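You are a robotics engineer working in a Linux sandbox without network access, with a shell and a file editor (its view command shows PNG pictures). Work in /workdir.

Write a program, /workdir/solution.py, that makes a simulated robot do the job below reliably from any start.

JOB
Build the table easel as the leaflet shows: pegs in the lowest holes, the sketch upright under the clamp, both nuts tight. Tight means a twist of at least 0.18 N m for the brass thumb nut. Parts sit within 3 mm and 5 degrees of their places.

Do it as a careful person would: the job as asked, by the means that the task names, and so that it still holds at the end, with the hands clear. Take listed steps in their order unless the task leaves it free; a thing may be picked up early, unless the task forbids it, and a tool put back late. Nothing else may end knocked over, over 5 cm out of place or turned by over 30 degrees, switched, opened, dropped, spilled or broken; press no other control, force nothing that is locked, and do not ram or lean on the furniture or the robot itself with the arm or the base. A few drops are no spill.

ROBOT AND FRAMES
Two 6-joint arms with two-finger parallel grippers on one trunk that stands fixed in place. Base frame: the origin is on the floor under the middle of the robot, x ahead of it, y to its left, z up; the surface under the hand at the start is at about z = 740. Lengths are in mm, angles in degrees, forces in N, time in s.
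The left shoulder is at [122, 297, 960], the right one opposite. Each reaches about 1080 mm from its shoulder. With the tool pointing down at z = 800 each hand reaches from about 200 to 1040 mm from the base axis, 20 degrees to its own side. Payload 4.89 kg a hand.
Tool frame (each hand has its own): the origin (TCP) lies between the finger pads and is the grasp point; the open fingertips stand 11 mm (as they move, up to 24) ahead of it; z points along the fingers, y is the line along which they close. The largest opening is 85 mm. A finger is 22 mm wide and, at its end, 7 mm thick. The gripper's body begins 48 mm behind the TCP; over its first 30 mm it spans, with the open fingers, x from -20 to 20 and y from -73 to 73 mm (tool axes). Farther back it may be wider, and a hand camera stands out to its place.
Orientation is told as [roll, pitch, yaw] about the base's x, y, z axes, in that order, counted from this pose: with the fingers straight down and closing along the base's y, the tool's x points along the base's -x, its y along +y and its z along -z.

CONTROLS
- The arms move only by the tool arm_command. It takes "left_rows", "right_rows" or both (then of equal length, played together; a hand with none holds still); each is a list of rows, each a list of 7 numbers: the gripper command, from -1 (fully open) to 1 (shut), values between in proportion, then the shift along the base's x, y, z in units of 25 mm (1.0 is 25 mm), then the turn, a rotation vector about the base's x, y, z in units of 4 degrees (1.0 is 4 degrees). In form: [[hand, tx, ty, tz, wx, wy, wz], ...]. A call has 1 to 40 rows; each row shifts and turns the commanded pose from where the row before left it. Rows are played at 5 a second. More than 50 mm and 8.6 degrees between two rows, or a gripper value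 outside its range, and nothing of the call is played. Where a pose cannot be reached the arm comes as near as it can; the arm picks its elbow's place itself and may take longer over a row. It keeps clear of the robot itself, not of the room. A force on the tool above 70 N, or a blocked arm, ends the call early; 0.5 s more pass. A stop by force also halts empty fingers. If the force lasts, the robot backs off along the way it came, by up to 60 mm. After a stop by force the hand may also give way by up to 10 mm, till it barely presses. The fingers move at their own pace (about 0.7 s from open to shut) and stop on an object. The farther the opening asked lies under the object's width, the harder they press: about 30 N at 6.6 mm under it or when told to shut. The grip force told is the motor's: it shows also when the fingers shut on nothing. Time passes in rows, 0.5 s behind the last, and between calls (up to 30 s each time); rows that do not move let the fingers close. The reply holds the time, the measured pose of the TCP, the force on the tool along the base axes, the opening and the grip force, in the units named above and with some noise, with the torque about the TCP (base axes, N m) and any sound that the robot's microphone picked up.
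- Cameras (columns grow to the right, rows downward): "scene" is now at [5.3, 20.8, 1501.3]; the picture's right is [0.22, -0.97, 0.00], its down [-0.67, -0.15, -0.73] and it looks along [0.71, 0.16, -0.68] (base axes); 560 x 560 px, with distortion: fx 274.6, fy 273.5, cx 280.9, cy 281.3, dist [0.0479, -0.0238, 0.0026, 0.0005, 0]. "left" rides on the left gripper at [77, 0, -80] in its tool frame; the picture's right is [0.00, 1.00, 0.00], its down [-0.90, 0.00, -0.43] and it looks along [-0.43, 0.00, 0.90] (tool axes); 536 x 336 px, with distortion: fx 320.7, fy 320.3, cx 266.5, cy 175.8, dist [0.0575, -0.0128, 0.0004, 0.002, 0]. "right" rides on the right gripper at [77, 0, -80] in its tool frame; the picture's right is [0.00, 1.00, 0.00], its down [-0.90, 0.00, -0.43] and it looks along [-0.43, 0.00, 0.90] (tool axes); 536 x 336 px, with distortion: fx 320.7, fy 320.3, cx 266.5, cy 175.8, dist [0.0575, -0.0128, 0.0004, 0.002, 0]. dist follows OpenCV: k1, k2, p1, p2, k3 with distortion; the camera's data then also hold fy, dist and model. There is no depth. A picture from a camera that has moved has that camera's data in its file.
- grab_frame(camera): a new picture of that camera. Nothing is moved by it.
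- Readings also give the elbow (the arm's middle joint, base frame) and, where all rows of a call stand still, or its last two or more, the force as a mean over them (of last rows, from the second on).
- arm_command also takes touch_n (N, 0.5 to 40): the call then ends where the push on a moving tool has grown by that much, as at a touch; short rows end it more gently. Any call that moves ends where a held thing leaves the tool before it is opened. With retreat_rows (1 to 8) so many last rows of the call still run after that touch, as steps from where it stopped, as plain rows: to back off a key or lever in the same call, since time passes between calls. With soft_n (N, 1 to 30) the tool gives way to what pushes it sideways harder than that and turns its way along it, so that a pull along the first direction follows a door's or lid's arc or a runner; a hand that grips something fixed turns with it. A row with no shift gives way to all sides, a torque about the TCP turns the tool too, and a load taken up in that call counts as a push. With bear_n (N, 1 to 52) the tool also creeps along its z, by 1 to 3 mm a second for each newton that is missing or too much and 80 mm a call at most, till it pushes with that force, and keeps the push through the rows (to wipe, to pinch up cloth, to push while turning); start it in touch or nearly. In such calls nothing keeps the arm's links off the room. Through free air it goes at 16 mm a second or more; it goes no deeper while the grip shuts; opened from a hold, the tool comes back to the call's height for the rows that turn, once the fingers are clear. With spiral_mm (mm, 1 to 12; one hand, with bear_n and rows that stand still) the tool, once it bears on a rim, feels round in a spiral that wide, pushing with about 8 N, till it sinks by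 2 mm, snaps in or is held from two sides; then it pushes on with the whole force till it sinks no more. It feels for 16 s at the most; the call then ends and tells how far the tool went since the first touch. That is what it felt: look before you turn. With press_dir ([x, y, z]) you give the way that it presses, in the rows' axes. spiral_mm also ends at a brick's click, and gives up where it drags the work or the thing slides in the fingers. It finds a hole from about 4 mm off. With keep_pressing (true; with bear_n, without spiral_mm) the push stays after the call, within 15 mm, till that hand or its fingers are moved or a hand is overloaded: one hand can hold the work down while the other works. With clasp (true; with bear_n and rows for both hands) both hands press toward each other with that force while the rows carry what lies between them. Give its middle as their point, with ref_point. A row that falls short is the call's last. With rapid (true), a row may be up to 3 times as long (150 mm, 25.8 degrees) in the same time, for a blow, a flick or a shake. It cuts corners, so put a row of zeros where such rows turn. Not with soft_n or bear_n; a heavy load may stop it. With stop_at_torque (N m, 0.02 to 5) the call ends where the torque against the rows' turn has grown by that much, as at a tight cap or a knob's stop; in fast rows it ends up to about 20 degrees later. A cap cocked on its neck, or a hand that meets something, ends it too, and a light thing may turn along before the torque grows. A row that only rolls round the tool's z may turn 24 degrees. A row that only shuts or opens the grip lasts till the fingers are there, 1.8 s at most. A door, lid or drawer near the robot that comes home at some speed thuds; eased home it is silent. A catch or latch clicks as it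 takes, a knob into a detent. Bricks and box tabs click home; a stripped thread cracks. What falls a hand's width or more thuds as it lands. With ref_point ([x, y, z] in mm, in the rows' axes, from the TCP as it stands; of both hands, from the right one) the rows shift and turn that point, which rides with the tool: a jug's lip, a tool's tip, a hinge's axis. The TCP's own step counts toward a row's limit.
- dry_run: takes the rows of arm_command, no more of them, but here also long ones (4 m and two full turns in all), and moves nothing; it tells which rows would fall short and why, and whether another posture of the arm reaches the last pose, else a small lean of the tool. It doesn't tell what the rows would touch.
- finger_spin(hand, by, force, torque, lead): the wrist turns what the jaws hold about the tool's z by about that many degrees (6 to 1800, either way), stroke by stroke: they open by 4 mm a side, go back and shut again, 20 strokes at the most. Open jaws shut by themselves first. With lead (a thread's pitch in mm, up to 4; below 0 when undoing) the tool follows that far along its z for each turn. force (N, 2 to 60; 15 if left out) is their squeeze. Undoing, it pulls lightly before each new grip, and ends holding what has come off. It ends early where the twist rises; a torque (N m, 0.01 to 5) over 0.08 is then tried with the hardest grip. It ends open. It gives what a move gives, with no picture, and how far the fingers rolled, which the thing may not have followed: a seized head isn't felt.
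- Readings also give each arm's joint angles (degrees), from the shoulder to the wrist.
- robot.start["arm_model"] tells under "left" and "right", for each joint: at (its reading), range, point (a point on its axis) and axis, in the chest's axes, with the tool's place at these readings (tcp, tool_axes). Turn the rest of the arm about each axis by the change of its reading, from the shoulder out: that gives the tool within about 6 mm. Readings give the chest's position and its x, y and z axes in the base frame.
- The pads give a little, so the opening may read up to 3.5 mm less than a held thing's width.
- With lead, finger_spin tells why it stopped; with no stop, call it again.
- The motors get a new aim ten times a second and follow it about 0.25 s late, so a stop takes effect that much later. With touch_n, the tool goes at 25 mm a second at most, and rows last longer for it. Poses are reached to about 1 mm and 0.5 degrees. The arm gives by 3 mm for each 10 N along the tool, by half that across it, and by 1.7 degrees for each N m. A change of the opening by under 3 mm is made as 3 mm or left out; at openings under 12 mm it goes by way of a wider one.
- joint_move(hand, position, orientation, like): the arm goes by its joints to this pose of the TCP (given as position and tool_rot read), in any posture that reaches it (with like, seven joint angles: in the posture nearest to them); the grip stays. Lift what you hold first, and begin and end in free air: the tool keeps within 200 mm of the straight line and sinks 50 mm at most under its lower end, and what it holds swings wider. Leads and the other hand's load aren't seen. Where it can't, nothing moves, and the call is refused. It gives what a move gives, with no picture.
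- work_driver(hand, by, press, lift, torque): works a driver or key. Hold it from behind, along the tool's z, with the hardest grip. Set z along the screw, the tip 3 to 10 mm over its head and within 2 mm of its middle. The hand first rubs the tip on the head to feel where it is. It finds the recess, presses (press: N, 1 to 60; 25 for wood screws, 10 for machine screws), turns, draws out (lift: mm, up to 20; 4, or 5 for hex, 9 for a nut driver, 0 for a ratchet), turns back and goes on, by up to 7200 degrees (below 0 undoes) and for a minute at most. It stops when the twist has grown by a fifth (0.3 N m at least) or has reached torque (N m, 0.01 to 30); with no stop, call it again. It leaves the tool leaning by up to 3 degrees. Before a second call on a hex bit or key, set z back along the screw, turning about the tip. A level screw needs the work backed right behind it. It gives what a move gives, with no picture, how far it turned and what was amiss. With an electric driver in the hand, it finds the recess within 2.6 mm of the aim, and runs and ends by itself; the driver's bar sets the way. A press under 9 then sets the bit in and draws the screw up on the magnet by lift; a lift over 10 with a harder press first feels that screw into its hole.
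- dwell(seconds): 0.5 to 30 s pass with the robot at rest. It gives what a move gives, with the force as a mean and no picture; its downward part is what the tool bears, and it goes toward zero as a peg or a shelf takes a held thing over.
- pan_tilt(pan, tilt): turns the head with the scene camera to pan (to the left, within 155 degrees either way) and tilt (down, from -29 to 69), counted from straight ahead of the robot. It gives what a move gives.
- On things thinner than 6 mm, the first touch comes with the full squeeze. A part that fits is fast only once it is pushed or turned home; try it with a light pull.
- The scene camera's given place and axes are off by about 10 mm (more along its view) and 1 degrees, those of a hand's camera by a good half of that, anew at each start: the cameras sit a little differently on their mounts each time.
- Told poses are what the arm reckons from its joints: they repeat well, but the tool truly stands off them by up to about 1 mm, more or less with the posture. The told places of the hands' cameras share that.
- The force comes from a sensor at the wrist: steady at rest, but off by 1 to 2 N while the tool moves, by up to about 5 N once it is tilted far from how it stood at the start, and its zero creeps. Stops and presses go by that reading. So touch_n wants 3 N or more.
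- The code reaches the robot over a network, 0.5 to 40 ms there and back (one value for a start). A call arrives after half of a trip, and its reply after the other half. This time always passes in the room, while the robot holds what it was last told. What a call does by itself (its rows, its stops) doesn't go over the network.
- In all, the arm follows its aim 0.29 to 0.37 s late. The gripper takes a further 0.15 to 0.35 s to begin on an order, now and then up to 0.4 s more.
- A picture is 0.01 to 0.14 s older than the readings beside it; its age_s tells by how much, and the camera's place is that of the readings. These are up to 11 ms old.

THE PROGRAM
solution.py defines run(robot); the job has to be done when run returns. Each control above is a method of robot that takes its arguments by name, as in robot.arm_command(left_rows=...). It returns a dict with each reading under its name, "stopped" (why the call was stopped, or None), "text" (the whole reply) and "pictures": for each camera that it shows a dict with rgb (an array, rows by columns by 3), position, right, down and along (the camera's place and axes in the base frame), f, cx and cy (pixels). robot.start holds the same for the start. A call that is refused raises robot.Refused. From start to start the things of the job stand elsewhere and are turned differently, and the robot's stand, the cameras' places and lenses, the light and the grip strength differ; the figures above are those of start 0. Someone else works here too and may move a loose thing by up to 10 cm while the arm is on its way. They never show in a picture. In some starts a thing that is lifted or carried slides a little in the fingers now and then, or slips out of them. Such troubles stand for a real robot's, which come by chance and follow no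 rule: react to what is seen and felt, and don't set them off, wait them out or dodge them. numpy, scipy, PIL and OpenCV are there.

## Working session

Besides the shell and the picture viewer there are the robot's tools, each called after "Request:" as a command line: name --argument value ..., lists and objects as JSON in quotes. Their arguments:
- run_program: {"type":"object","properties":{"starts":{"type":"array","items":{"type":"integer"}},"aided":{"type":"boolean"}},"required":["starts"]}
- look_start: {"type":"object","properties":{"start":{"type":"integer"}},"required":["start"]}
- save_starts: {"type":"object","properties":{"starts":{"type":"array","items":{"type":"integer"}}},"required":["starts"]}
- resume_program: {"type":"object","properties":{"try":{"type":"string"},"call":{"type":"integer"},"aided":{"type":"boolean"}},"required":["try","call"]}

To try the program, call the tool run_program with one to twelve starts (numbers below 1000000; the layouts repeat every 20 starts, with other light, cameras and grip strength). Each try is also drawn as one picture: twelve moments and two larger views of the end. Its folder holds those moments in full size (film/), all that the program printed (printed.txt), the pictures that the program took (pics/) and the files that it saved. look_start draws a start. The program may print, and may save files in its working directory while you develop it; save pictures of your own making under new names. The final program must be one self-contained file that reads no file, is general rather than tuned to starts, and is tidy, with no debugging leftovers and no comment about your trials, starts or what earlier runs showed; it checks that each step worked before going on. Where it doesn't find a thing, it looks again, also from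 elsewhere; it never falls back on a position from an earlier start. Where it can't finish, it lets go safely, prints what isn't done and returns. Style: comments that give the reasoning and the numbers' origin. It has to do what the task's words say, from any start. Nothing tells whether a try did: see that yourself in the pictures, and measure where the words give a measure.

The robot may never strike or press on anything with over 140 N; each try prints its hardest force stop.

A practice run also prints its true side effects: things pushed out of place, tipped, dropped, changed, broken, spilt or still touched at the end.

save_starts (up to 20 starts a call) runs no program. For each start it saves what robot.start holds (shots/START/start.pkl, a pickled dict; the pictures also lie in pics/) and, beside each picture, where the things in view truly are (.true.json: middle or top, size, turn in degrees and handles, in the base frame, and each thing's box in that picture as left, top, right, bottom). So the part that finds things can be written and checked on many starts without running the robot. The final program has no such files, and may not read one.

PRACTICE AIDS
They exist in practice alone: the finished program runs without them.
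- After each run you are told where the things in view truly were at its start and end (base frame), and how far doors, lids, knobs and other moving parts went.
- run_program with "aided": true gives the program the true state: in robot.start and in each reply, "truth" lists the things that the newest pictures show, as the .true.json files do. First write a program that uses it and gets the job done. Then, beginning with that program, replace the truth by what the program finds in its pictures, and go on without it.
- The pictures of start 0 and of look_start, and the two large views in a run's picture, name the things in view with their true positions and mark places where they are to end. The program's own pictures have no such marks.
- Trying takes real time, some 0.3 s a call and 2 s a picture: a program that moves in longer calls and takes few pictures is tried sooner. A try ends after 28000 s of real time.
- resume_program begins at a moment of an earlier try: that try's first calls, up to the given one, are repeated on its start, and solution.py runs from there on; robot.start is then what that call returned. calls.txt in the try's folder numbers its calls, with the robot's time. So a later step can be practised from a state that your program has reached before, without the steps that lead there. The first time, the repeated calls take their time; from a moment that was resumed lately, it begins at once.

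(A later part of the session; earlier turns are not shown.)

View /workdir/m0.png

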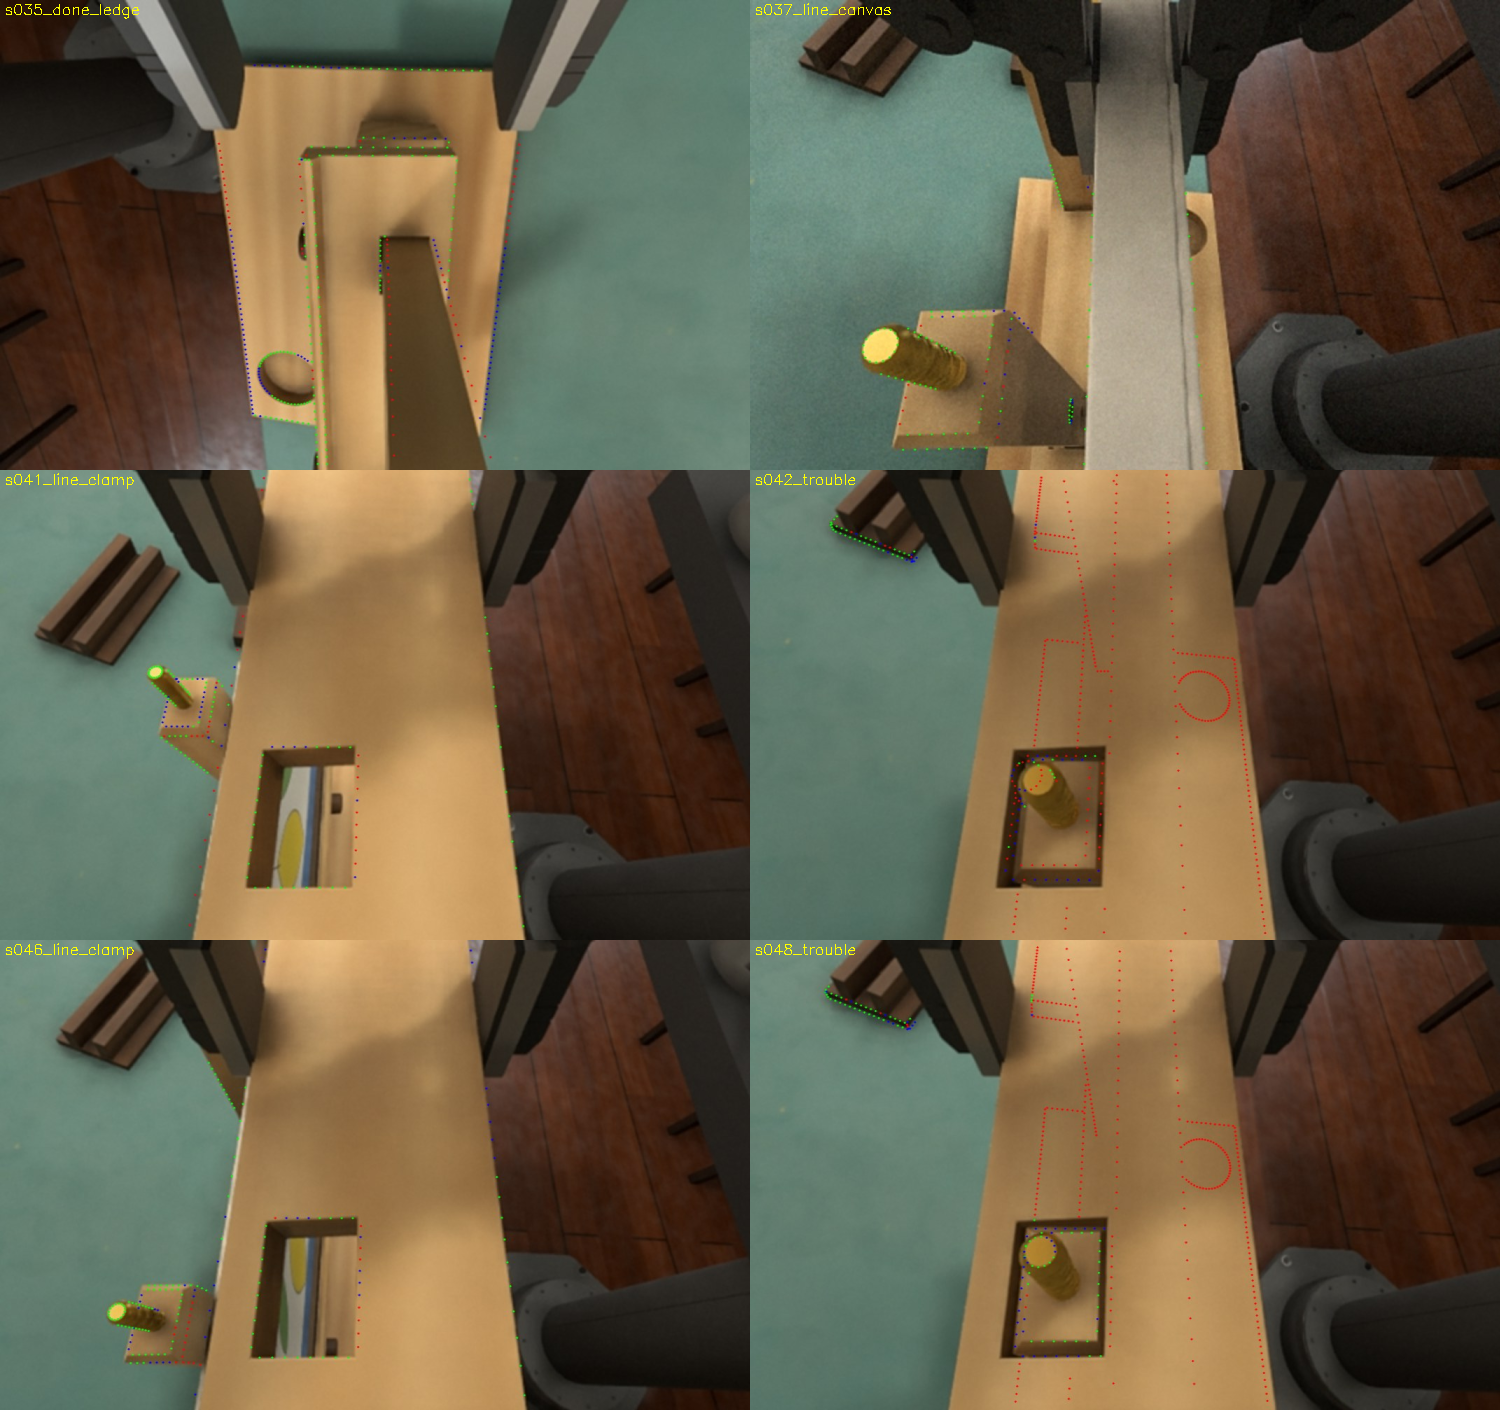

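```bash
cd /workdir/dev; wc -l p*.py x_dev.py; cat p1_geometry.py p2_shapes.py p3_parts.py
```

```text
    90 p1_geometry.py
    97 p2_shapes.py
   156 p3_parts.py
   151 p4_fit.py
   208 p5_arm.py
   171 p6_room.py
   241 p7_sight.py
   272 p8_hands.py
   658 p9_job.py
    33 x_dev.py
  2077 total
import collections
import contextlib
import copy
import functools
import itertools

import cv2
import numpy as np
from scipy import ndimage
from scipy.spatial.distance import cdist
from scipy.spatial.transform import Rotation

# ---------------------------------------------------------------------------
# Poses: 4 x 4 matrices, lengths in mm, angles in degrees.
# ---------------------------------------------------------------------------
X, Y, Z = np.eye(3)
inv = np.linalg.inv


def unit(v):
    v = np.asarray(v, float)
    return v / np.linalg.norm(v, axis=-1, keepdims=True)


def shift(x=0.0, y=0.0, z=0.0):
    T = np.eye(4)
    T[:3, 3] = x, y, z
    return T


def turn(rotvec):
    T = np.eye(4)
    T[:3, :3] = cv2.Rodrigues(np.radians(np.asarray(rotvec, float)))[0]
    return T


def rx(a):
    return turn(X * a)


def ry(a):
    return turn(Y * a)


def rz(a):
    return turn(Z * a)


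def apply(T, points):
    return np.asarray(points, float) @ T[:3, :3].T + T[:3, 3]


def rotvec_of(T):
    return Rotation.from_matrix(T[:3, :3]).as_rotvec(degrees=True)


def twist(v):
    """The pose that shifts by v[:3] and turns by the rotation vector v[3:]."""
    T = turn(v[3:])
    T[:3, 3] = v[:3]
    return T


def untwist(T):
    return np.r_[T[:3, 3], rotvec_of(T)]


def moved(T, offset):
    """T shifted along the base's axes."""
    return shift(*offset) @ T


def gap(A, B):
    """Distance and angle between two poses."""
    d = untwist(inv(A) @ B)
    return np.linalg.norm(d[:3]), np.linalg.norm(d[3:])


def heading(v):
    return np.degrees(np.arctan2(v[1], v[0]))


def swing(a, b):
    """The rotation vector that takes direction a to b the short way."""
    axis = np.cross(a, b)
    return axis / (np.linalg.norm(axis) + 1e-12) * np.degrees(np.arctan2(np.linalg.norm(axis), a @ b))


def wrap(angle):
    return (angle + 180.0) % 360.0 - 180.0


# ---------------------------------------------------------------------------
# Shapes: the edges by which a thing is seen, and the solids by which it hides
# other things and stands in the hand's way.
# ---------------------------------------------------------------------------
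class Shape:
    def __init__(self):
        self.samples = []   # point, tangent, worth, normals of the two faces at the edge
        self.rounds = []    # cylinders and cones, whose outline depends on the viewpoint
        self.solids = []    # (pose, half sizes) of boxes

    def edge(self, a, b, n1, n2=None, step=4.0):
        a, b = np.asarray(a, float), np.asarray(b, float)
        length = np.linalg.norm(b - a)
        n = max(3, int(length / step))
        inset = min(1.5, 0.2 * length) / length     # corners blur into the next edge
        worth = min(1, 60 / length)                 # a long edge also fits when slid along itself
        for t in np.linspace(inset, 1 - inset, n):
            self.samples.append(np.r_[a + t * (b - a), (b - a) / length, worth, n1, n1 if n2 is None else n2])

    def box(self, size, pose, skip=()):
        """A box; skip names faces or pairs of faces ("-z", "+y+z") that show no edges."""
        half = np.asarray(size, float) / 2
        self.solids.append((pose, half))
        for i, j in ((0, 1), (0, 2), (1, 2)):
            k = 3 - i - j
            for si, sj in itertools.product((-1, 1), repeat=2):
                fi, fj = "-+"[si > 0] + "xyz"[i], "-+"[sj > 0] + "xyz"[j]
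                if fi in skip or fj in skip or fi + fj in skip:
                    continue
                ends = np.zeros((2, 3))
                ends[:, i], ends[:, j], ends[:, k] = si * half[i], sj * half[j], (-half[k], half[k])
                self.edge(*apply(pose, ends), si * pose[:3, i], sj * pose[:3, j])

    def rim(self, pose, width, depth):
        """The rim of a square hole in the face whose outward normal is the pose's z."""
        corners = apply(pose, np.array([[-1, -1, 0], [1, -1, 0], [1, 1, 0], [-1, 1, 0]]) * [width / 2, depth / 2, 0])
        for a, b in zip(corners, np.roll(corners, -1, 0)):
            self.edge(a, b, pose[:3, 2], step=2.0)

    def ring(self, pose, diameter, outer=False):
        """A round edge in the face whose outward normal is the pose's z."""
        for a in np.linspace(0, 2 * np.pi, int(np.clip(1.6 * diameter, 16, 56)), endpoint=False):
            out = pose[:3, :3] @ [np.cos(a), np.sin(a), 0]
            n = pose[:3, 2]
            self.samples.append(np.r_[pose[:3, 3] + out * diameter / 2, np.cross(n, out), 1, n, out if outer else n])

    def round(self, pose, z0, z1, d0, d1=None):
        """The side of a cylinder or cone along the pose's z."""
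        d1 = d0 if d1 is None else d1
        self.rounds.append((pose, z0, z1, d0 / 2, d1 / 2))

    def seen_from(self, eye):
        """The edge points that face an eye given in the shape's frame, with tangents and worths."""
        if not isinstance(self.samples, np.ndarray):
            self.samples = np.array(self.samples).reshape(-1, 13)
        s = self.samples
        to_eye = unit(eye - s[:, :3])
        s = s[np.maximum((s[:, 7:10] * to_eye).sum(1), (s[:, 10:] * to_eye).sum(1)) > 0.12]
        rows = [s[:, :7]]
        for pose, z0, z1, r0, r1 in self.rounds:
            e = apply(inv(pose), eye)
            dist = np.hypot(e[0], e[1])
            r_eye = r0 + (r1 - r0) * (e[2] - z0) / (z1 - z0)
            if dist < 1.2 * abs(r_eye) + 0.2 * abs(e[2] - z0):
                continue
            t = np.linspace(0.1, 0.9, max(4, int((z1 - z0) / 2)))[:, None]
            for side in (-1, 1):
                a = np.arctan2(e[1], e[0]) + side * np.arccos(r_eye / dist)
                p0, p1 = apply(pose, [[r * np.cos(a), r * np.sin(a), z] for r, z in ((r0, z0), (r1, z1))])
                rows.append(np.c_[p0 + t * (p1 - p0), np.tile([*unit(p1 - p0), 1], (len(t), 1))])
        rows = np.vstack(rows)
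        return rows[:, :3], rows[:, 3:6], rows[:, 6]


def hidden(points, eye, solids, grow=-0.3):
    """Which points lie behind one of the boxes, seen from the eye."""
    out = np.zeros(len(points), bool)
    for pose, half in solids:
        back = inv(pose)
        p, e = apply(back, points), apply(back, eye)
        d = e - p
        d[np.abs(d) < 1e-9] = 1e-9
        t0, t1 = (-half - grow - p) / d, (half + grow - p) / d
        near, far = np.minimum(t0, t1).max(1), np.maximum(t0, t1).min(1)
        out |= (near < far) & (far > 0) & (near < 1)
    return out


def placed(shape, pose):
    """The shape's solids at a pose."""
    return [(pose @ p, half) for p, half in shape.solids]


def corners(pose, half):
    return apply(pose, list(itertools.product(*[(-h, h) for h in half])))


# ---------------------------------------------------------------------------
# The kit. Sizes were measured on the parts; places follow the leaflet.
# In each part's frame x runs along the easel's width, -y is the front and z is up.
# ---------------------------------------------------------------------------
SPAN = 60.0             # the uprights stand this far to each side of the middle
PLATE = 19.8            # the top of the base's plate, which stands on low feet
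SOCKET_DEPTH = 36.0
POST = 235.0            # an upright's wood; its stud goes on to STUD_TIP
STUD_TIP = 257.0
LOW_HOLE = 68.0         # the lowest of three peg holes, 35 mm apart
BOARD = 12.0            # thickness of ledge, clamp and rail
LEDGE_Z = LOW_HOLE + 7  # the ledge lies on the pegs' 14 mm heads
CANVAS = np.array([178.0, 16.0, 127.0])
SOCKETS = shift(0, 28.6, 57.3) @ rx(-10)            # top of the base's block, leaning back
FEET = SOCKETS @ shift(0, 0, -SOCKET_DEPTH)         # the sockets' floors
# A socket is 0.5 mm wider than its upright, which therefore sags back by 0.8 degrees more.
EASEL = FEET @ shift(0, 0, SOCKET_DEPTH / 2) @ rx(-0.8) @ shift(0, 0, -SOCKET_DEPTH / 2)
RECESS = shift(82, -50, PLATE)
FLIP = rx(180)
ROUND = ("peg", "washer", "nut", "cup")
SEATS = {                                           # where the block keeps its small parts
    "nut": [shift(60, -28, 20), shift(60, 28, 20)],
    "washer": [shift(-70, -24, 28), shift(-15, -24, 28)],
    "peg": [shift(-70, 24, 4), shift(-15, 24, 4)],
}


def base_shape():
    s = Shape()
    s.box((240, 160, 17), shift(0, 0, PLATE - 8.5))
    s.solids.append((shift(0, 0, 1.5), np.array([110.0, 70.0, 1.5])))
    s.box((190, 38, 44), SOCKETS @ shift(0, 0, -22), skip=("-z",))
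    for side in (-1, 1):
        s.rim(SOCKETS @ shift(side * SPAN), 22.5, 16.5)
    s.ring(RECESS, 44.4)
    return s


def upright_shape():
    s = Shape()
    s.box((22, 16, POST - 8), shift(0, 0, POST / 2), skip=("-z", "+z"))
    for z, up in ((0, -1), (POST, 1)):      # the ends have chamfers 2 mm wide and 4 mm high
        for side in (-1, 1):
            s.edge((-11, 8 * side, z - 4 * up), (11, 8 * side, z - 4 * up), side * Y, unit((0, 2 * side, up)), step=2)
            s.edge((11 * side, -8, z - 4 * up), (11 * side, 8, z - 4 * up), side * X, unit((2 * side, 0, up)), step=2)
            s.edge((-9, 6 * side, z), (9, 6 * side, z), up * Z, unit((0, 2 * side, up)), step=2)
            s.edge((9 * side, -6, z), (9 * side, 6, z), up * Z, unit((2 * side, 0, up)), step=2)
        s.solids.append((shift(0, 0, z - 2 * up), np.array([9.0, 6.0, 2.0])))
    for k in range(3):
        for side in (-1, 1):
            s.ring(shift(0, 8 * side, LOW_HOLE + 35 * k) @ rx(-90 * side), 8.2)
    s.round(shift(), POST, STUD_TIP - 1, 5.8)
    s.ring(shift(0, 0, STUD_TIP), 3.9, outer=True)      # the flat on the stud's chamfered tip
    s.solids.append((shift(0, 0, (POST + STUD_TIP) / 2 - 1), np.array([2.0, 2.0, 11.5])))
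    return s


def slider_shape(length):
    """Ledge or clamp; the origin is on the board's underside, between the square holes."""
    s = Shape()
    for side in (-1, 1):
        s.rim(shift(side * SPAN, 0, BOARD), 23, 17)
        s.rim(shift(side * SPAN) @ FLIP, 23, 17)
    if length == 200:       # the ledge: one lip, on top at the front
        s.box((length, 50, BOARD), shift(0, -9, 6), skip=("-y+z",))
        s.box((length, 3.8, 5.4), shift(0, -32, 14.7), skip=("-z",))
    else:                   # the clamp: two lips underneath
        s.box((length, 50, BOARD), shift(0, -9, 6), skip=("-y-z", "+y-z"))
        for y in (-32, 14):
            s.box((length, 3.8, 5.4), shift(0, y, -2.7), skip=("+z",))
    return s


def rail_shape():
    s = Shape()
    s.box((170, 24, BOARD), shift(0, 0, 6))
    for side in (-1, 1):
        s.ring(shift(side * SPAN, 0, BOARD), 7.9)
        s.ring(shift(side * SPAN) @ FLIP, 7.9)
    return s


def turned_shape(*sections, bore=None):
    """A round part from (z0, z1, d0, d1) sections; its solids are the inscribed boxes."""
    s = Shape()
    for z0, z1, d0, d1 in sections:
        if z1 - z0 > 3:
            s.round(shift(), z0, z1, d0, d1)
        s.ring(shift(0, 0, z0) @ FLIP, d0, outer=True)
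        s.ring(shift(0, 0, z1), d1, outer=True)
        for a in (0, 30, 60):
            s.solids.append((shift(0, 0, (z0 + z1) / 2) @ rz(a), np.array([0.35 * d0, 0.35 * d0, (z1 - z0) / 2])))
    if bore:
        s.ring(shift(0, 0, sections[0][0]) @ FLIP, bore)
        s.ring(shift(0, 0, sections[-1][1]), bore)
    return s


def peg_shape():
    """The origin is at the tip of the 16 mm pin, which tapers over its first 2 mm."""
    s = turned_shape((1.7, 16, 7.7, 7.7), (16.4, 47.7, 13.7, 13.7))
    s.solids.append((shift(0, 0, 1), np.array([1.8, 1.8, 1.0])))
    return s


def cup_shape():
    s = turned_shape((0, 49.8, 41.5, 48))
    s.ring(shift(0, 0, 49.6), 45)
    s.solids += [(shift(0, 0, 37) @ rz(a), np.array([15.8, 15.8, 11.5])) for a in (0, 30, 60)]
    return s


def plain_shape(size, lift=0.0):
    s = Shape()
    s.box(size, shift(0, 0, lift + size[2] / 2))
    return s


def leaflet_shape():
    """A card that leans back by 32 degrees, and the foot plate behind it."""
    s = Shape()
    s.box((425, 2, 312), rx(-32) @ shift(0, 1, 156), skip=("+y",))
    s.solids.append((shift(0, 75, 2), np.array([212.0, 75.0, 2.0])))
    return s


def block_shape():
    """The small parts' block, with a ridge under each washer."""
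    s = plain_shape((200, 100, 20))
    s.solids += [(seat @ shift(0, 0, -4), np.array([4.0, 18.0, 4.0])) for seat in SEATS["washer"]]
    return s


def holder_shape():
    s = plain_shape((120, 70, 8))
    s.solids.append((shift(0, 0, 15), np.array([60.0, 16.0, 15.0])))
    return s


SHAPES = {
    "base": base_shape(),
    "upright": upright_shape(),
    "peg": peg_shape(),
    "ledge": slider_shape(200),
    "canvas": plain_shape(CANVAS),
    "clamp": slider_shape(164),
    "rail": rail_shape(),
    "washer": turned_shape((0, 2, 21, 21), bore=6.4),
    "nut": turned_shape((0, 4, 15, 15), (5, 15, 25.8, 25), bore=5.9),
    "cup": cup_shape(),
    "block": block_shape(),
    "holder": holder_shape(),
    "leaflet": leaflet_shape(),
}
```

```bash
cd /workdir/dev; cat p4_fit.py p5_arm.py p6_room.py
```

```text
# ---------------------------------------------------------------------------
# Pictures, and fitting a shape's edges to them.
# ---------------------------------------------------------------------------
class View:
    """A hand camera's picture, with its lens and its pose."""

    def __init__(self, picture, arm):
        self.rgb = np.asarray(picture["rgb"])
        self.size = np.array(self.rgb.shape[1::-1])
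        self.f = np.array([picture["f"], picture.get("fy", picture["f"])])
        self.c = np.array([picture["cx"], picture["cy"]])
        self.dist = np.asarray(picture.get("dist", np.zeros(5)), float)
        self.arm, self.tool, self.width = arm, arm.pose, arm.width
        self.load = []      # the boxes of what the hand held, once that is measured
        self.hang()
        # Brightness and two colour differences. Colour weighs double: it tells things
        # apart, while brightness also steps at shadows.
        r, g, b = np.moveaxis(cv2.GaussianBlur(self.rgb.astype(np.float32), (0, 0), 0.6), 2, 0)
        self.tones = np.dstack([(r + g + b) / 3, r - g, 0.5 * (r + g) - b])

    def hang(self):
        """Set the pose by the arm's camera mount, and mark the pixels that show the fingers.
        The camera's told place strays from the told TCP by about 2 mm, whichever way the
        hand is turned. The fingers go by the TCP, so the camera is hung on that."""
        self.pose = self.tool @ self.arm.mount
        self.blind = self.covered([(self.tool @ T, half) for T, half in finger_boxes(self.width)], 3)

    def covered(self, solids, border):
        """The pixels that the boxes cover, with a border."""
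        mask = np.zeros(self.rgb.shape[:2], np.uint8)
        for solid in solids:
            points = apply(inv(self.pose), corners(*solid))
            if points[:, 2].min() > 10:
                cv2.fillConvexPoly(mask, cv2.convexHull(self.pixels(points).astype(np.int32)), 1)
        return cv2.dilate(mask, np.ones((2 * border + 1,) * 2, np.uint8)) > 0

    def tints(self):
        """Logarithms of red over green, blue over green and green. A camera's colour cast
        and gain only add a constant to each."""
        r, g, b = np.moveaxis(np.log(cv2.GaussianBlur(self.rgb.astype(np.float32), (0, 0), 0.8) + 4), 2, 0)
        return np.dstack([r - g, b - g, g])

    def pixels(self, in_camera):
        x, y = (in_camera[:, :2] / np.maximum(in_camera[:, 2:], 1.0)).T
        k1, k2, p1, p2, k3 = self.dist
        r2 = np.minimum(x * x + y * y, 2.5)
        radial = 1 + r2 * (k1 + r2 * (k2 + r2 * k3))
        return np.c_[x * radial + 2 * p1 * x * y + p2 * (r2 + 2 * x * x),
                     y * radial + p1 * (r2 + 2 * y * y) + 2 * p2 * x * y] * self.f + self.c

    def project(self, points):
        return self.pixels(apply(inv(self.pose), np.reshape(points, (-1, 3))))

    def shows(self, uv, border=3):
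        ok = ((uv > border) & (uv < self.size - 1 - border)).all(1)
        ok[ok] = ~self.blind[uv[ok, 1].round().astype(int), uv[ok, 0].round().astype(int)]
        return ok

    def rays(self, uv):
        lens = np.array([[self.f[0], 0, self.c[0]], [0, self.f[1], self.c[1]], [0, 0, 1]])
        p = cv2.undistortPoints(np.reshape(uv, (-1, 1, 2)).astype(float), lens, self.dist).reshape(-1, 2)
        return unit(np.c_[p, np.ones(len(p))] @ self.pose[:3, :3].T)

    def at_height(self, uv, z):
        rays = self.rays(uv)
        return self.pose[:3, 3] + rays * ((z - self.pose[2, 3]) / rays[:, 2:])

    def steps(self, uv, normal, reach):
        """The steepness of the picture along each normal, every half pixel."""
        offsets = np.arange(-reach - 1, reach + 1.01, 0.5)
        tangent = normal[:, ::-1] * [-1, 1]
        profile = 0
        for side in (-1.2, 0, 1.2):
            grid = (uv + side * tangent)[:, None] + offsets[:, None] * normal[:, None]
            profile = profile + cv2.remap(self.tones, grid.astype(np.float32), None, cv2.INTER_CUBIC,
                                          borderMode=cv2.BORDER_REPLICATE) / 3
        return offsets[2:-2], np.linalg.norm(profile[:, 4:] - profile[:, :-4], axis=2) / 2


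class Trace:
    """The edge points of one shape in one picture, each with the steps found near it."""
    FAINT = 2.5     # grey levels a pixel: wood grain and the cameras' noise stay under this

    def __init__(self, view, shape, in_camera, screens=()):
        self.view = view
        eye = inv(in_camera)[:3, 3]
        points, tangents, worth = shape.seen_from(eye)
        cam = apply(in_camera, points)
        uv = view.pixels(cam)
        along = view.pixels(apply(in_camera, points + 0.5 * tangents)) - uv
        keep = (cam[:, 2] > 30) & view.shows(uv) & (np.linalg.norm(along, axis=1) * cam[:, 2] > 0.15 * view.f[0])
        keep[keep] = ~hidden(points[keep], eye, shape.solids)
        keep[keep] = ~hidden(apply(view.pose, cam[keep]), view.pose[:3, 3], [*screens, *view.load], 0.8)
        self.points, self.uv, self.worth = points[keep], uv[keep], worth[keep]
        self.normal = unit(along[keep])[:, ::-1] * [-1, 1]

    def search(self, reach):
        """Keep the three steepest steps within reach of each point."""
        self.found = np.full((len(self.uv), 3), 1e3)
        self.steep = np.zeros((len(self.uv), 3))
        if len(self.uv):
            offsets, s = self.view.steps(self.uv, self.normal, reach)
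            a, b, c = s[:, :-2], s[:, 1:-1], s[:, 2:]
            peaks = np.where((b >= a) & (b > c) & (b > self.FAINT), b, 0)
            where = offsets[1:-1] + 0.25 * (a - c) / np.minimum(a - 2 * b + c, -1e-6)
            best = np.argsort(-peaks, 1)[:, :3]
            self.steep = np.take_along_axis(peaks, best, 1)
            self.found = np.where(self.steep > 0, np.take_along_axis(where, best, 1), 1e3)
        return self

    def across(self, in_camera):
        return ((self.view.pixels(apply(in_camera, self.points)) - self.uv) * self.normal).sum(1)

    def match(self, across, scale):
        """Each point's distance to its likeliest step, and a weight that discounts strays."""
        miss = self.found - across[:, None]
        weight = self.steep / (self.steep + 8) / (1 + (miss / scale) ** 2) ** 2
        best = weight.argmax(1)[:, None]
        return np.take_along_axis(miss, best, 1)[:, 0], np.take_along_axis(weight, best, 1)[:, 0]


def adjust(sightings, poses, sigma, reaches=(8, 4, 2.5)):
    """Fit parameters so that shapes meet the edges in pictures.

    sightings: (view, shape, screens) each; poses(x): each shape's pose in its
    camera's frame; sigma: how far each parameter may be off beforehand.
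    Returns the parameters and the last traces with their misses.
    """
    sigma = np.asarray(sigma, float)
    x = np.zeros(len(sigma))
    for reach in reaches:
        traces = [Trace(view, shape, T, screens).search(reach)
                  for (view, shape, screens), T in zip(sightings, poses(x))]

        def across(at):
            return [t.across(T) for t, T in zip(traces, poses(at))]

        start, x0 = np.concatenate(across(x)), x.copy()
        slope = np.array([(np.concatenate(across(x + 0.01 * e)) - start) / 0.01 for e in np.eye(len(x))]).T
        cuts = np.cumsum([len(t.uv) for t in traces])[:-1]
        for scale in np.geomspace(0.8 * reach, 0.25 * reach, 6):
            now = np.split(start + slope @ (x - x0), cuts)
            miss, weight = map(np.concatenate, zip(*[t.match(a, scale) for t, a in zip(traces, now)]))
            # Neighbouring points share their errors, so each counts as good to 1 px only.
            normal = slope.T @ (slope * weight[:, None]) + np.diag(sigma ** -2)
            x = x + np.linalg.solve(normal, slope.T @ (weight * miss) - x / sigma ** 2)
    for t, a in zip(traces, across(x)):
        t.miss = t.match(a, 1.0)[0]
    return x, traces


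# ---------------------------------------------------------------------------
# One arm: its kinematics, the room it takes, and its moves.
# ---------------------------------------------------------------------------
DOWN = np.diag([-1.0, 1.0, -1.0, 1.0])      # the tool at roll = pitch = yaw = 0
CAMERA = shift(77, 0, -80)                  # the hand camera's mount in the tool frame
CAMERA[:3, :3] = np.array([Y, unit((-0.903, 0, -0.43)), unit((-0.43, 0, 0.903))]).T


class Trouble(Exception):
    """A step did not work out; the text says how."""


def tip_reach(width):
    """How far the fingertips stand ahead of the TCP: 11 mm open, 24 mm nearly shut,
    swinging on 57 mm links in between."""
    return 24 - 57 + np.sqrt(57 ** 2 - (width / 2 - 6.3) ** 2)


def finger_boxes(width):
    """Pad, finger and knuckle on each side, as boxes in the tool frame."""
    tip, y = tip_reach(width), width / 2
    return [(shift(0, side * (y + dy), tip + dz), np.array(half)) for side in (-1, 1)
            for dy, dz, half in ((3.7, -19, (11, 3.7, 19)), (10, -22, (8, 4, 17)), (16, -53, (18, 16, 18)))]


def pad_shape(width):
    """The edges of the finger pads' inner faces, short of their rounded corners."""
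    s, tip = Shape(), tip_reach(width)
    for side in (-1, 1):
        y = side * (width / 2 + 0.1)
        for x in (-11, 11):
            s.edge((x, y, tip - 32), (x, y, tip - 4), -side * Y, step=1.5)
        s.edge((-8, y, tip), (8, y, tip), -side * Y, step=1.5)
        s.edge((11, y + side * 1.0, tip - 1.2), (11, y + side * 6.2, tip - 1.2), X, step=0.5)
    return s


@functools.lru_cache(maxsize=64)
def hand_balls(width):
    """The gripper as balls (x, y, z, radius) in the tool frame."""
    tip, y = tip_reach(width), width / 2
    balls = [(0, 0, -68, 22), (0, 0, -108, 40), (0, 0, -140, 42), (0, 0, -185, 42),   # body and flange
             (-42, 0, -88, 17), (-42, 0, -106, 17), (55, 0, -100, 10), (81, 0, -89, 20)]  # boxes, camera
    for side in (-1, 1):
        balls += [(x, side * (y + 3.5), tip - back, 3.5) for x in (-7.5, 0, 7.5) for back in (3.5, 12, 22)]
        balls += [(0, side * (y + 8), tip - 14, 7), (0, side * (y + 8), tip - 26, 8), (0, side * 25, -68, 21)]
        for x in (-7, 7):
            balls += [(x, side * (y + 14), tip - 46, 12), (x, side * (38 + 0.28 * width), -50 - 0.1 * width, 12),
                      (x, side * (46 + 0.17 * width), -66 - 0.12 * width, 12)]
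    return np.array(balls)


def between(A, B, step=25.0, angle=7.0, spin=0):
    """Poses from A (left out) to B: the TCP goes straight, the tool's axis swings the short
    way, and the tool rolls about that axis, by spin whole turns more than it must."""
    tilt = swing(A[:3, 2], B[:3, 2])
    roll = heading((inv(turn(tilt) @ A) @ B)[:3, 0]) + 360 * spin
    n = max(1, int(np.ceil(max(gap(A, B)[0] / step, np.linalg.norm([*tilt, roll]) / angle))))
    poses = []
    for t in np.arange(1, n + 1) / n:
        T = turn(tilt * t) @ A @ rz(roll * t)
        T[:3, 3] = (1 - t) * A[:3, 3] + t * B[:3, 3]
        poses.append(T)
    return poses


def angle_about(axis, a, b):
    a, b = a - axis * (a @ axis), b - axis * (b @ axis)
    return np.degrees(np.arctan2(axis @ np.cross(a, b), a @ b))


class Arm:
    def __init__(self, robot, side):
        self.robot, self.side = robot, side
        self.sign = 1 if side == "left" else -1
        model = robot.start["arm_model"][side]
        chest = shift(*robot.start["chest position"])
        chest[:3, :3] = np.array(robot.start["chest axes"]).T
        used = [0, 1, 3, 4, 5, 6]       # the model's third joint is a fixed dummy
        self.at = np.array(model["at"])[used]
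        self.range = np.array(model["range"])[used]
        self.points = apply(chest, np.array(model["point"])[used])
        self.axes = unit(np.array(model["axis"])[used] @ chest[:3, :3].T)
        self.tool = shift(*model["tcp"])
        self.tool[:3, :3] = np.array(model["tool_axes"]).T
        self.tool = chest @ self.tool
        self.mount = CAMERA             # the camera's pose in the tool frame, until it is measured
        self.teal = None                # the tints of the table top in this camera
        self.opening = 85.0             # as asked for
        self.rest = shift(470, 460 * self.sign, 1160) @ DOWN    # where it waits, clear of the work
        self.load = self.hold = None    # the thing in the fingers, and how it was taken
        self.gripped = None             # its pose in the tool frame, going by the grip alone
        self.lost = False               # whether it has slipped out
        self.way_out = None             # in close quarters: the pose to back straight out to
        self.read(robot.start)
        self.aim = self.pose

    def read(self, reply):
        self.reply = reply
        heard(self)  #DEV
        self.pose = Rotation.from_euler("xyz", reply[self.side + "_tool_rot"], degrees=True).as_rotvec(degrees=True)
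        self.pose = shift(*reply[self.side + "_position"]) @ turn(self.pose) @ DOWN
        self.force = np.array(reply.get(self.side + "_mean force", reply[self.side + "_contact_force"]), float)
        self.torque = np.array(reply[self.side + "_ft_torque"], float)
        self.width = float(reply[self.side + "_width"])
        self.squeeze = float(reply[self.side + "_gripper_force"])
        return reply

    def posture(self, T):
        """Joint angles for a tool pose, with the elbow and wrist bent as at the start, and
        the points along the arm; None where the pose is out of reach."""
        up, lift, _, _, cross, roll = self.axes
        p = self.points
        wrist0 = p[5] + roll * ((p[4] - p[5]) @ roll)       # where the last two axes meet
        wrist = apply(T @ inv(self.tool), wrist0)
        offset, out = (wrist0 - p[0]) @ lift, (wrist - p[0])[:2]
        if np.linalg.norm(out) < abs(offset) + 80:
            return None
        pan = (heading(out) + np.degrees(np.arccos(offset / np.linalg.norm(out))) - heading(lift)) * up[2]
        swivel = shift(*p[0]) @ turn(up * pan) @ shift(*-p[0])
        T, wrist = inv(swivel) @ T, apply(inv(swivel), wrist)
        z0, z = self.tool[:3, 2], T[:3, 2]
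        if abs(z @ lift) > 0.94:        # within 20 degrees of the wrist's singular pose
            return None
        pitch = angle_about(lift, np.cross(lift, z0), np.cross(lift, z))
        tilt = turn(lift * pitch)
        bend = angle_about(cross, z0, tilt[:3, :3].T @ z)
        spin = angle_about(roll, self.tool[:3, 0], (tilt @ turn(cross * bend))[:3, :3].T @ T[:3, 0])
        fore_end = wrist + apply(tilt, p[3] - wrist0)
        upper, fore, span = (v - lift * (v @ lift) for v in (p[2] - p[1], p[3] - p[2], fore_end - p[1]))
        a, b, c = (np.linalg.norm(v) for v in (upper, fore, span))
        if not abs(a - b) < c < a + b:
            return None
        elbow = np.degrees(np.arccos((c * c - a * a - b * b) / (2 * a * b))) - angle_about(lift, upper, fore)
        shoulder = angle_about(lift, upper + apply(turn(lift * elbow), fore), span)
        change = np.array([pan, shoulder, elbow, (pitch - shoulder - elbow) * (self.axes[3] @ lift), bend, spin])
        middle = self.range.mean(1)
        q = middle + wrap(self.at + change - middle)
        knee = p[1] + apply(turn(lift * shoulder), p[2] - p[1])
        chain = [knee + lift * ((p[3] - p[2]) @ lift), fore_end, wrist + apply(tilt, p[4] - wrist0), wrist]
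        return q, apply(swivel, chain)

    def slack(self, q):
        """Degrees left to the nearest joint stop. A straight elbow counts as one from 12
        degrees before: there the model's 6 mm of doubt matter."""
        return min((q - self.range[:, 0] - [0, 0, 10, 0, 0, 0]).min(), (self.range[:, 1] - q).min())

    def balls(self, T, width, chain):
        """Hand, wrist and forearm as balls in the base frame."""
        hand = hand_balls(width)
        links = [np.c_[np.linspace(a, b, n), np.full(n, 52.0)]
                 for a, b, n in zip(chain, chain[1:], (8, 3, 3))]
        return np.vstack([np.c_[apply(T, hand[:, :3]), hand[:, 3]]] + links)

    def rows(self, poses):
        rows, last = [], self.aim
        for T in poses:
            rows.append([1 - self.opening / 42.5, *(T[:3, 3] - last[:3, 3]) / 25, *rotvec_of(T @ inv(last)) / 4])
            last = T
        return [[float(v) for v in row] for row in rows]

    def play(self, poses, **options):
        """Run through the poses; returns why the arm stopped early, or None."""
        for i in range(0, len(poses), 40):
            chunk = poses[i:i + 40]
            reply = self.read(self.robot.arm_command(**{self.side + "_rows": self.rows(chunk)}, **options))
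            self.aim = chunk[-1]
            # A push bends the arm by up to 0.3 mm a newton; any more is a shortfall.
            off, askew = gap(self.aim, self.pose)
            short = off > 6 + 0.35 * np.linalg.norm(self.force) or askew > 4
            if reply["stopped"] or short or "bear_n" in options:
                self.aim = self.pose
            if self.load and "left the tool" in str(reply["stopped"]):
                self.lost = True
                raise Trouble("the %s has slipped out of the fingers" % self.load.kind)
            if reply["stopped"] or (short and "bear_n" not in options):
                return reply["stopped"] or "the arm fell short"
        return None

    def line(self, T, step=25.0, rest=0, **options):
        """Go straight to T, then stand for some rows, which gives a mean force."""
        return self.play(between(self.aim, T, step) + [T] * rest, **options)

    def settle(self, T):
        """Go to T and take out the millimetre by which the arm stops off its aim."""
        aim = T
        for _ in range(4):
            stopped = self.line(aim, 5, rest=1)
            miss = T[:3, 3] - self.pose[:3, 3]
            if stopped or not 0.3 < np.linalg.norm(miss) < 3:
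                break
            aim = moved(aim, miss)
        return stopped

    def back_out(self):
        if self.way_out is not None:
            self.line(self.way_out, 12)
            self.way_out = None

    def jaws(self, opening):
        self.opening = float(np.clip(opening, 0, 85))
        self.play([self.aim] * 3)

    def look(self):
        return keep(View(self.robot.grab_frame(camera=self.side)["pictures"][self.side], self))  #DEV
        return View(self.robot.grab_frame(camera=self.side)["pictures"][self.side], self)


# ---------------------------------------------------------------------------
# What stands where, and ways for an arm between those things.
# ---------------------------------------------------------------------------
class Thing:
    def __init__(self, kind, pose, shape=None):
        self.kind, self.pose = kind, pose
        self.shape = shape or SHAPES[kind]
        self.held = None        # its pose in the tool frame while it is carried
        self.place = None       # its pose in the base's frame once it is built in

    def solids(self):
        return placed(self.shape, self.pose)

    def hull(self):
        """Points on its solids' edges, in its own frame, at most 15 mm apart."""
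        points = []
        for pose, half in self.shape.solids:
            grid = [np.linspace(-h, h, 2 + int(h / 7.5)) for h in half]
            cloud = np.array(list(itertools.product(*grid)))
            points.append(apply(pose, cloud[(np.abs(cloud) > half - 1e-6).sum(1) >= 2]))
        return np.vstack(points)

    def outline(self):
        return np.vstack([corners(*solid) for solid in self.solids()])

    def middle(self):
        return (self.outline().min(0) + self.outline().max(0)) / 2

    def footprint(self, border=0):
        centre, size, angle = cv2.minAreaRect(self.outline()[:, :2].astype(np.float32))
        return centre, (size[0] + 2 * border, size[1] + 2 * border), angle


class Obstacles:
    """Boxes, balls and the table top, for measuring how near an arm comes to them."""

    def __init__(self, solids, balls, table):
        solids = solids + [(shift(0, 0, table - 100), np.array([2000.0, 2000.0, 100.0]))]
        back = np.array([inv(pose) for pose, _ in solids])
        self.axes, self.origins = back[:, :3, :3].reshape(-1, 3).T, back[:, :3, 3].ravel()
        self.half = np.ravel([half for _, half in solids])
        self.balls = np.reshape(balls, (-1, 4))

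    def gaps(self, balls):
        out = (np.abs(balls[:, :3] @ self.axes + self.origins) - self.half).reshape(len(balls), -1, 3)
        to_boxes = np.sqrt((np.maximum(out, 0) ** 2).sum(2).min(1))
        to_balls = (cdist(balls[:, :3], self.balls[:, :3]) - self.balls[:, 3]).min(1, initial=np.inf)
        return np.minimum(to_boxes, to_balls) - balls[:, 3]


class Room:
    def __init__(self, robot):
        self.arms = [Arm(robot, "left"), Arm(robot, "right")]
        self.table = 740.0      # as the task tells it, until the cameras have measured it
        self.top = None         # the table top's outline
        self.things = []

    def other(self, arm):
        return self.arms[arm is self.arms[0]]

    def solids(self, but=()):
        """The boxes of all things; those in a hand are first moved to where it is now."""
        for arm in self.arms:
            if arm.load:
                arm.load.pose = arm.pose @ arm.load.held
        return [s for t in self.things if t not in but for s in t.solids()]

    def obstacles(self, arm, but=(), other_at=None):
        """All that is in an arm's way, with the other arm where it is, or at the given poses."""
        other, balls = self.other(arm), []
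        for pose in other_at or [other.pose]:
            posture = other.posture(pose)
            if posture:     # with 6 mm for the doubt in the arms' model
                balls += [b + [0, 0, 0, 6] for b in other.balls(pose, other.width, posture[1]) if b[3] > 7.5]
        return Obstacles(self.solids([arm.load, *but]), balls, self.table)

    def room_along(self, arm, poses, obstacles, width=None, load=None, close=False, enough=-np.inf):
        """The least clearance along the poses; -inf where the arm cannot follow them.
        load: points that ride along, in the tool frame. close: the fingertips are meant to
        come near and their place is well known, so their clearance counts four times."""
        least, last = np.inf, None
        for T in poses:
            posture = arm.posture(T)
            if posture is None or arm.slack(posture[0]) < 3:
                return -np.inf
            if last is not None and np.abs(posture[0] - last).max() > 60:     # across a joint's stop
                return -np.inf
            last = posture[0]
            balls = arm.balls(T, max(arm.width, arm.opening) if width is None else width, posture[1])
            if load is not None:
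                balls = np.vstack([balls, np.c_[apply(T, load), np.zeros(len(load))]])
            least = min(least, (obstacles.gaps(balls) * np.where(close & (balls[:, 3] < 9), 4, 1)).min())
            if least < enough:
                break
        return least

    def route(self, arm, goal, but=(), start=None):
        """Poses that lead to the goal clear of everything: straight if that is free, else
        lifted, else by way of the open air in front of the arm's shoulder."""
        start = arm.aim if start is None else start
        obstacles = self.obstacles(arm, but)
        load = None if arm.load is None else apply(arm.load.held, arm.load.hull())
        ends = [self.room_along(arm, [T], obstacles, load=load) for T in (start, goal)]
        if ends[1] <= 0:
            return None

        def raised(T):
            return [T, T @ shift(0, 0, -70)] + [moved(T, (0, 0, dz)) for dz in (60, 130, 210, 300) if T[2, 3] + dz < self.table + 520]

        hubs = [None]
        for x, y, z in ((520, 250, 400), (520, 0, 420), (480, 380, 250), (650, 250, 480), (400, 200, 300)):
            for T in (start, goal, DOWN):
                hubs.append(T.copy())
                hubs[-1][:3, 3] = x, arm.sign * y, self.table + z
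        ways = [[T for T in (start, a, hub, b, goal) if T is not None]
                for a in raised(start) for b in raised(goal) for hub in hubs]
        ways.sort(key=lambda w: np.linalg.norm(np.diff([T[:3, 3] for T in w], axis=0), axis=1).sum() + 150 * len(w))
        legs = {}

        def leg(A, B, margin):
            """25 mm is kept in the open; next to an end, nearly what the end itself has."""
            for T, room in zip((start, goal), ends):
                if np.allclose(A, T) or np.allclose(B, T):
                    margin = min(margin, room - 2)
            key = A.tobytes(), B.tobytes(), margin
            if key not in legs:
                legs[key] = [] if np.allclose(A, B) else None
                for spin in (0, 1, -1) if legs[key] is None else ():
                    poses = between(A, B, 20, 6, spin)
                    if self.room_along(arm, [A] + poses, obstacles, load=load, enough=margin) >= margin:
                        legs[key] = between(A, B, 40, 8, spin)
                        break
            return legs[key]

        for margin in (25, 10):
            for way in ways:
                poses = []
                for A, B in zip(way, way[1:]):
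                    part = leg(A, B, margin)
                    if part is None:
                        break
                    poses += part + part[-1:]       # a row's rest keeps the corner from being cut
                else:
                    return poses or [goal]
        return None

    def guard_allows(self, arm, poses, busy):
        """Whether the robot's own guard, which keeps the arms wider apart than their shapes
        need, lets one arm go through the poses and then the other through the busy ones."""
        other = self.other(arm)
        poses = [moved(poses[0], (0, 150 * arm.sign, 150))] + poses
        reply = arm.robot.dry_run(**{arm.side + "_rows": arm.rows(poses + poses[-1:] * len(busy)),
                                     other.side + "_rows": other.rows([other.aim] * len(poses) + busy)})
        log("  guard", reply["text"][:150])  #DEV
        return not any(key.endswith("would fall short") for key in reply)

    def travel(self, arm, goal, but=()):
        poses = self.route(arm, goal, but)
        if poses is None:
            raise Trouble("no free way for the %s arm" % arm.side)
        stopped = arm.play(poses)
        if stopped:
            raise Trouble("the %s arm stopped on its way: %s" % (arm.side, stopped))
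        # A stop or a press leaves the robot's own aim unknown by some mm. In free air the
        # pose shows it again, to the 1 mm and 0.5 degrees within which poses are reached.
        off, askew = gap(arm.aim, arm.pose)
        log("  arrived", off, askew)  #DEV
        if off > 1.2 or askew > 0.5:
            arm.aim = arm.pose
```

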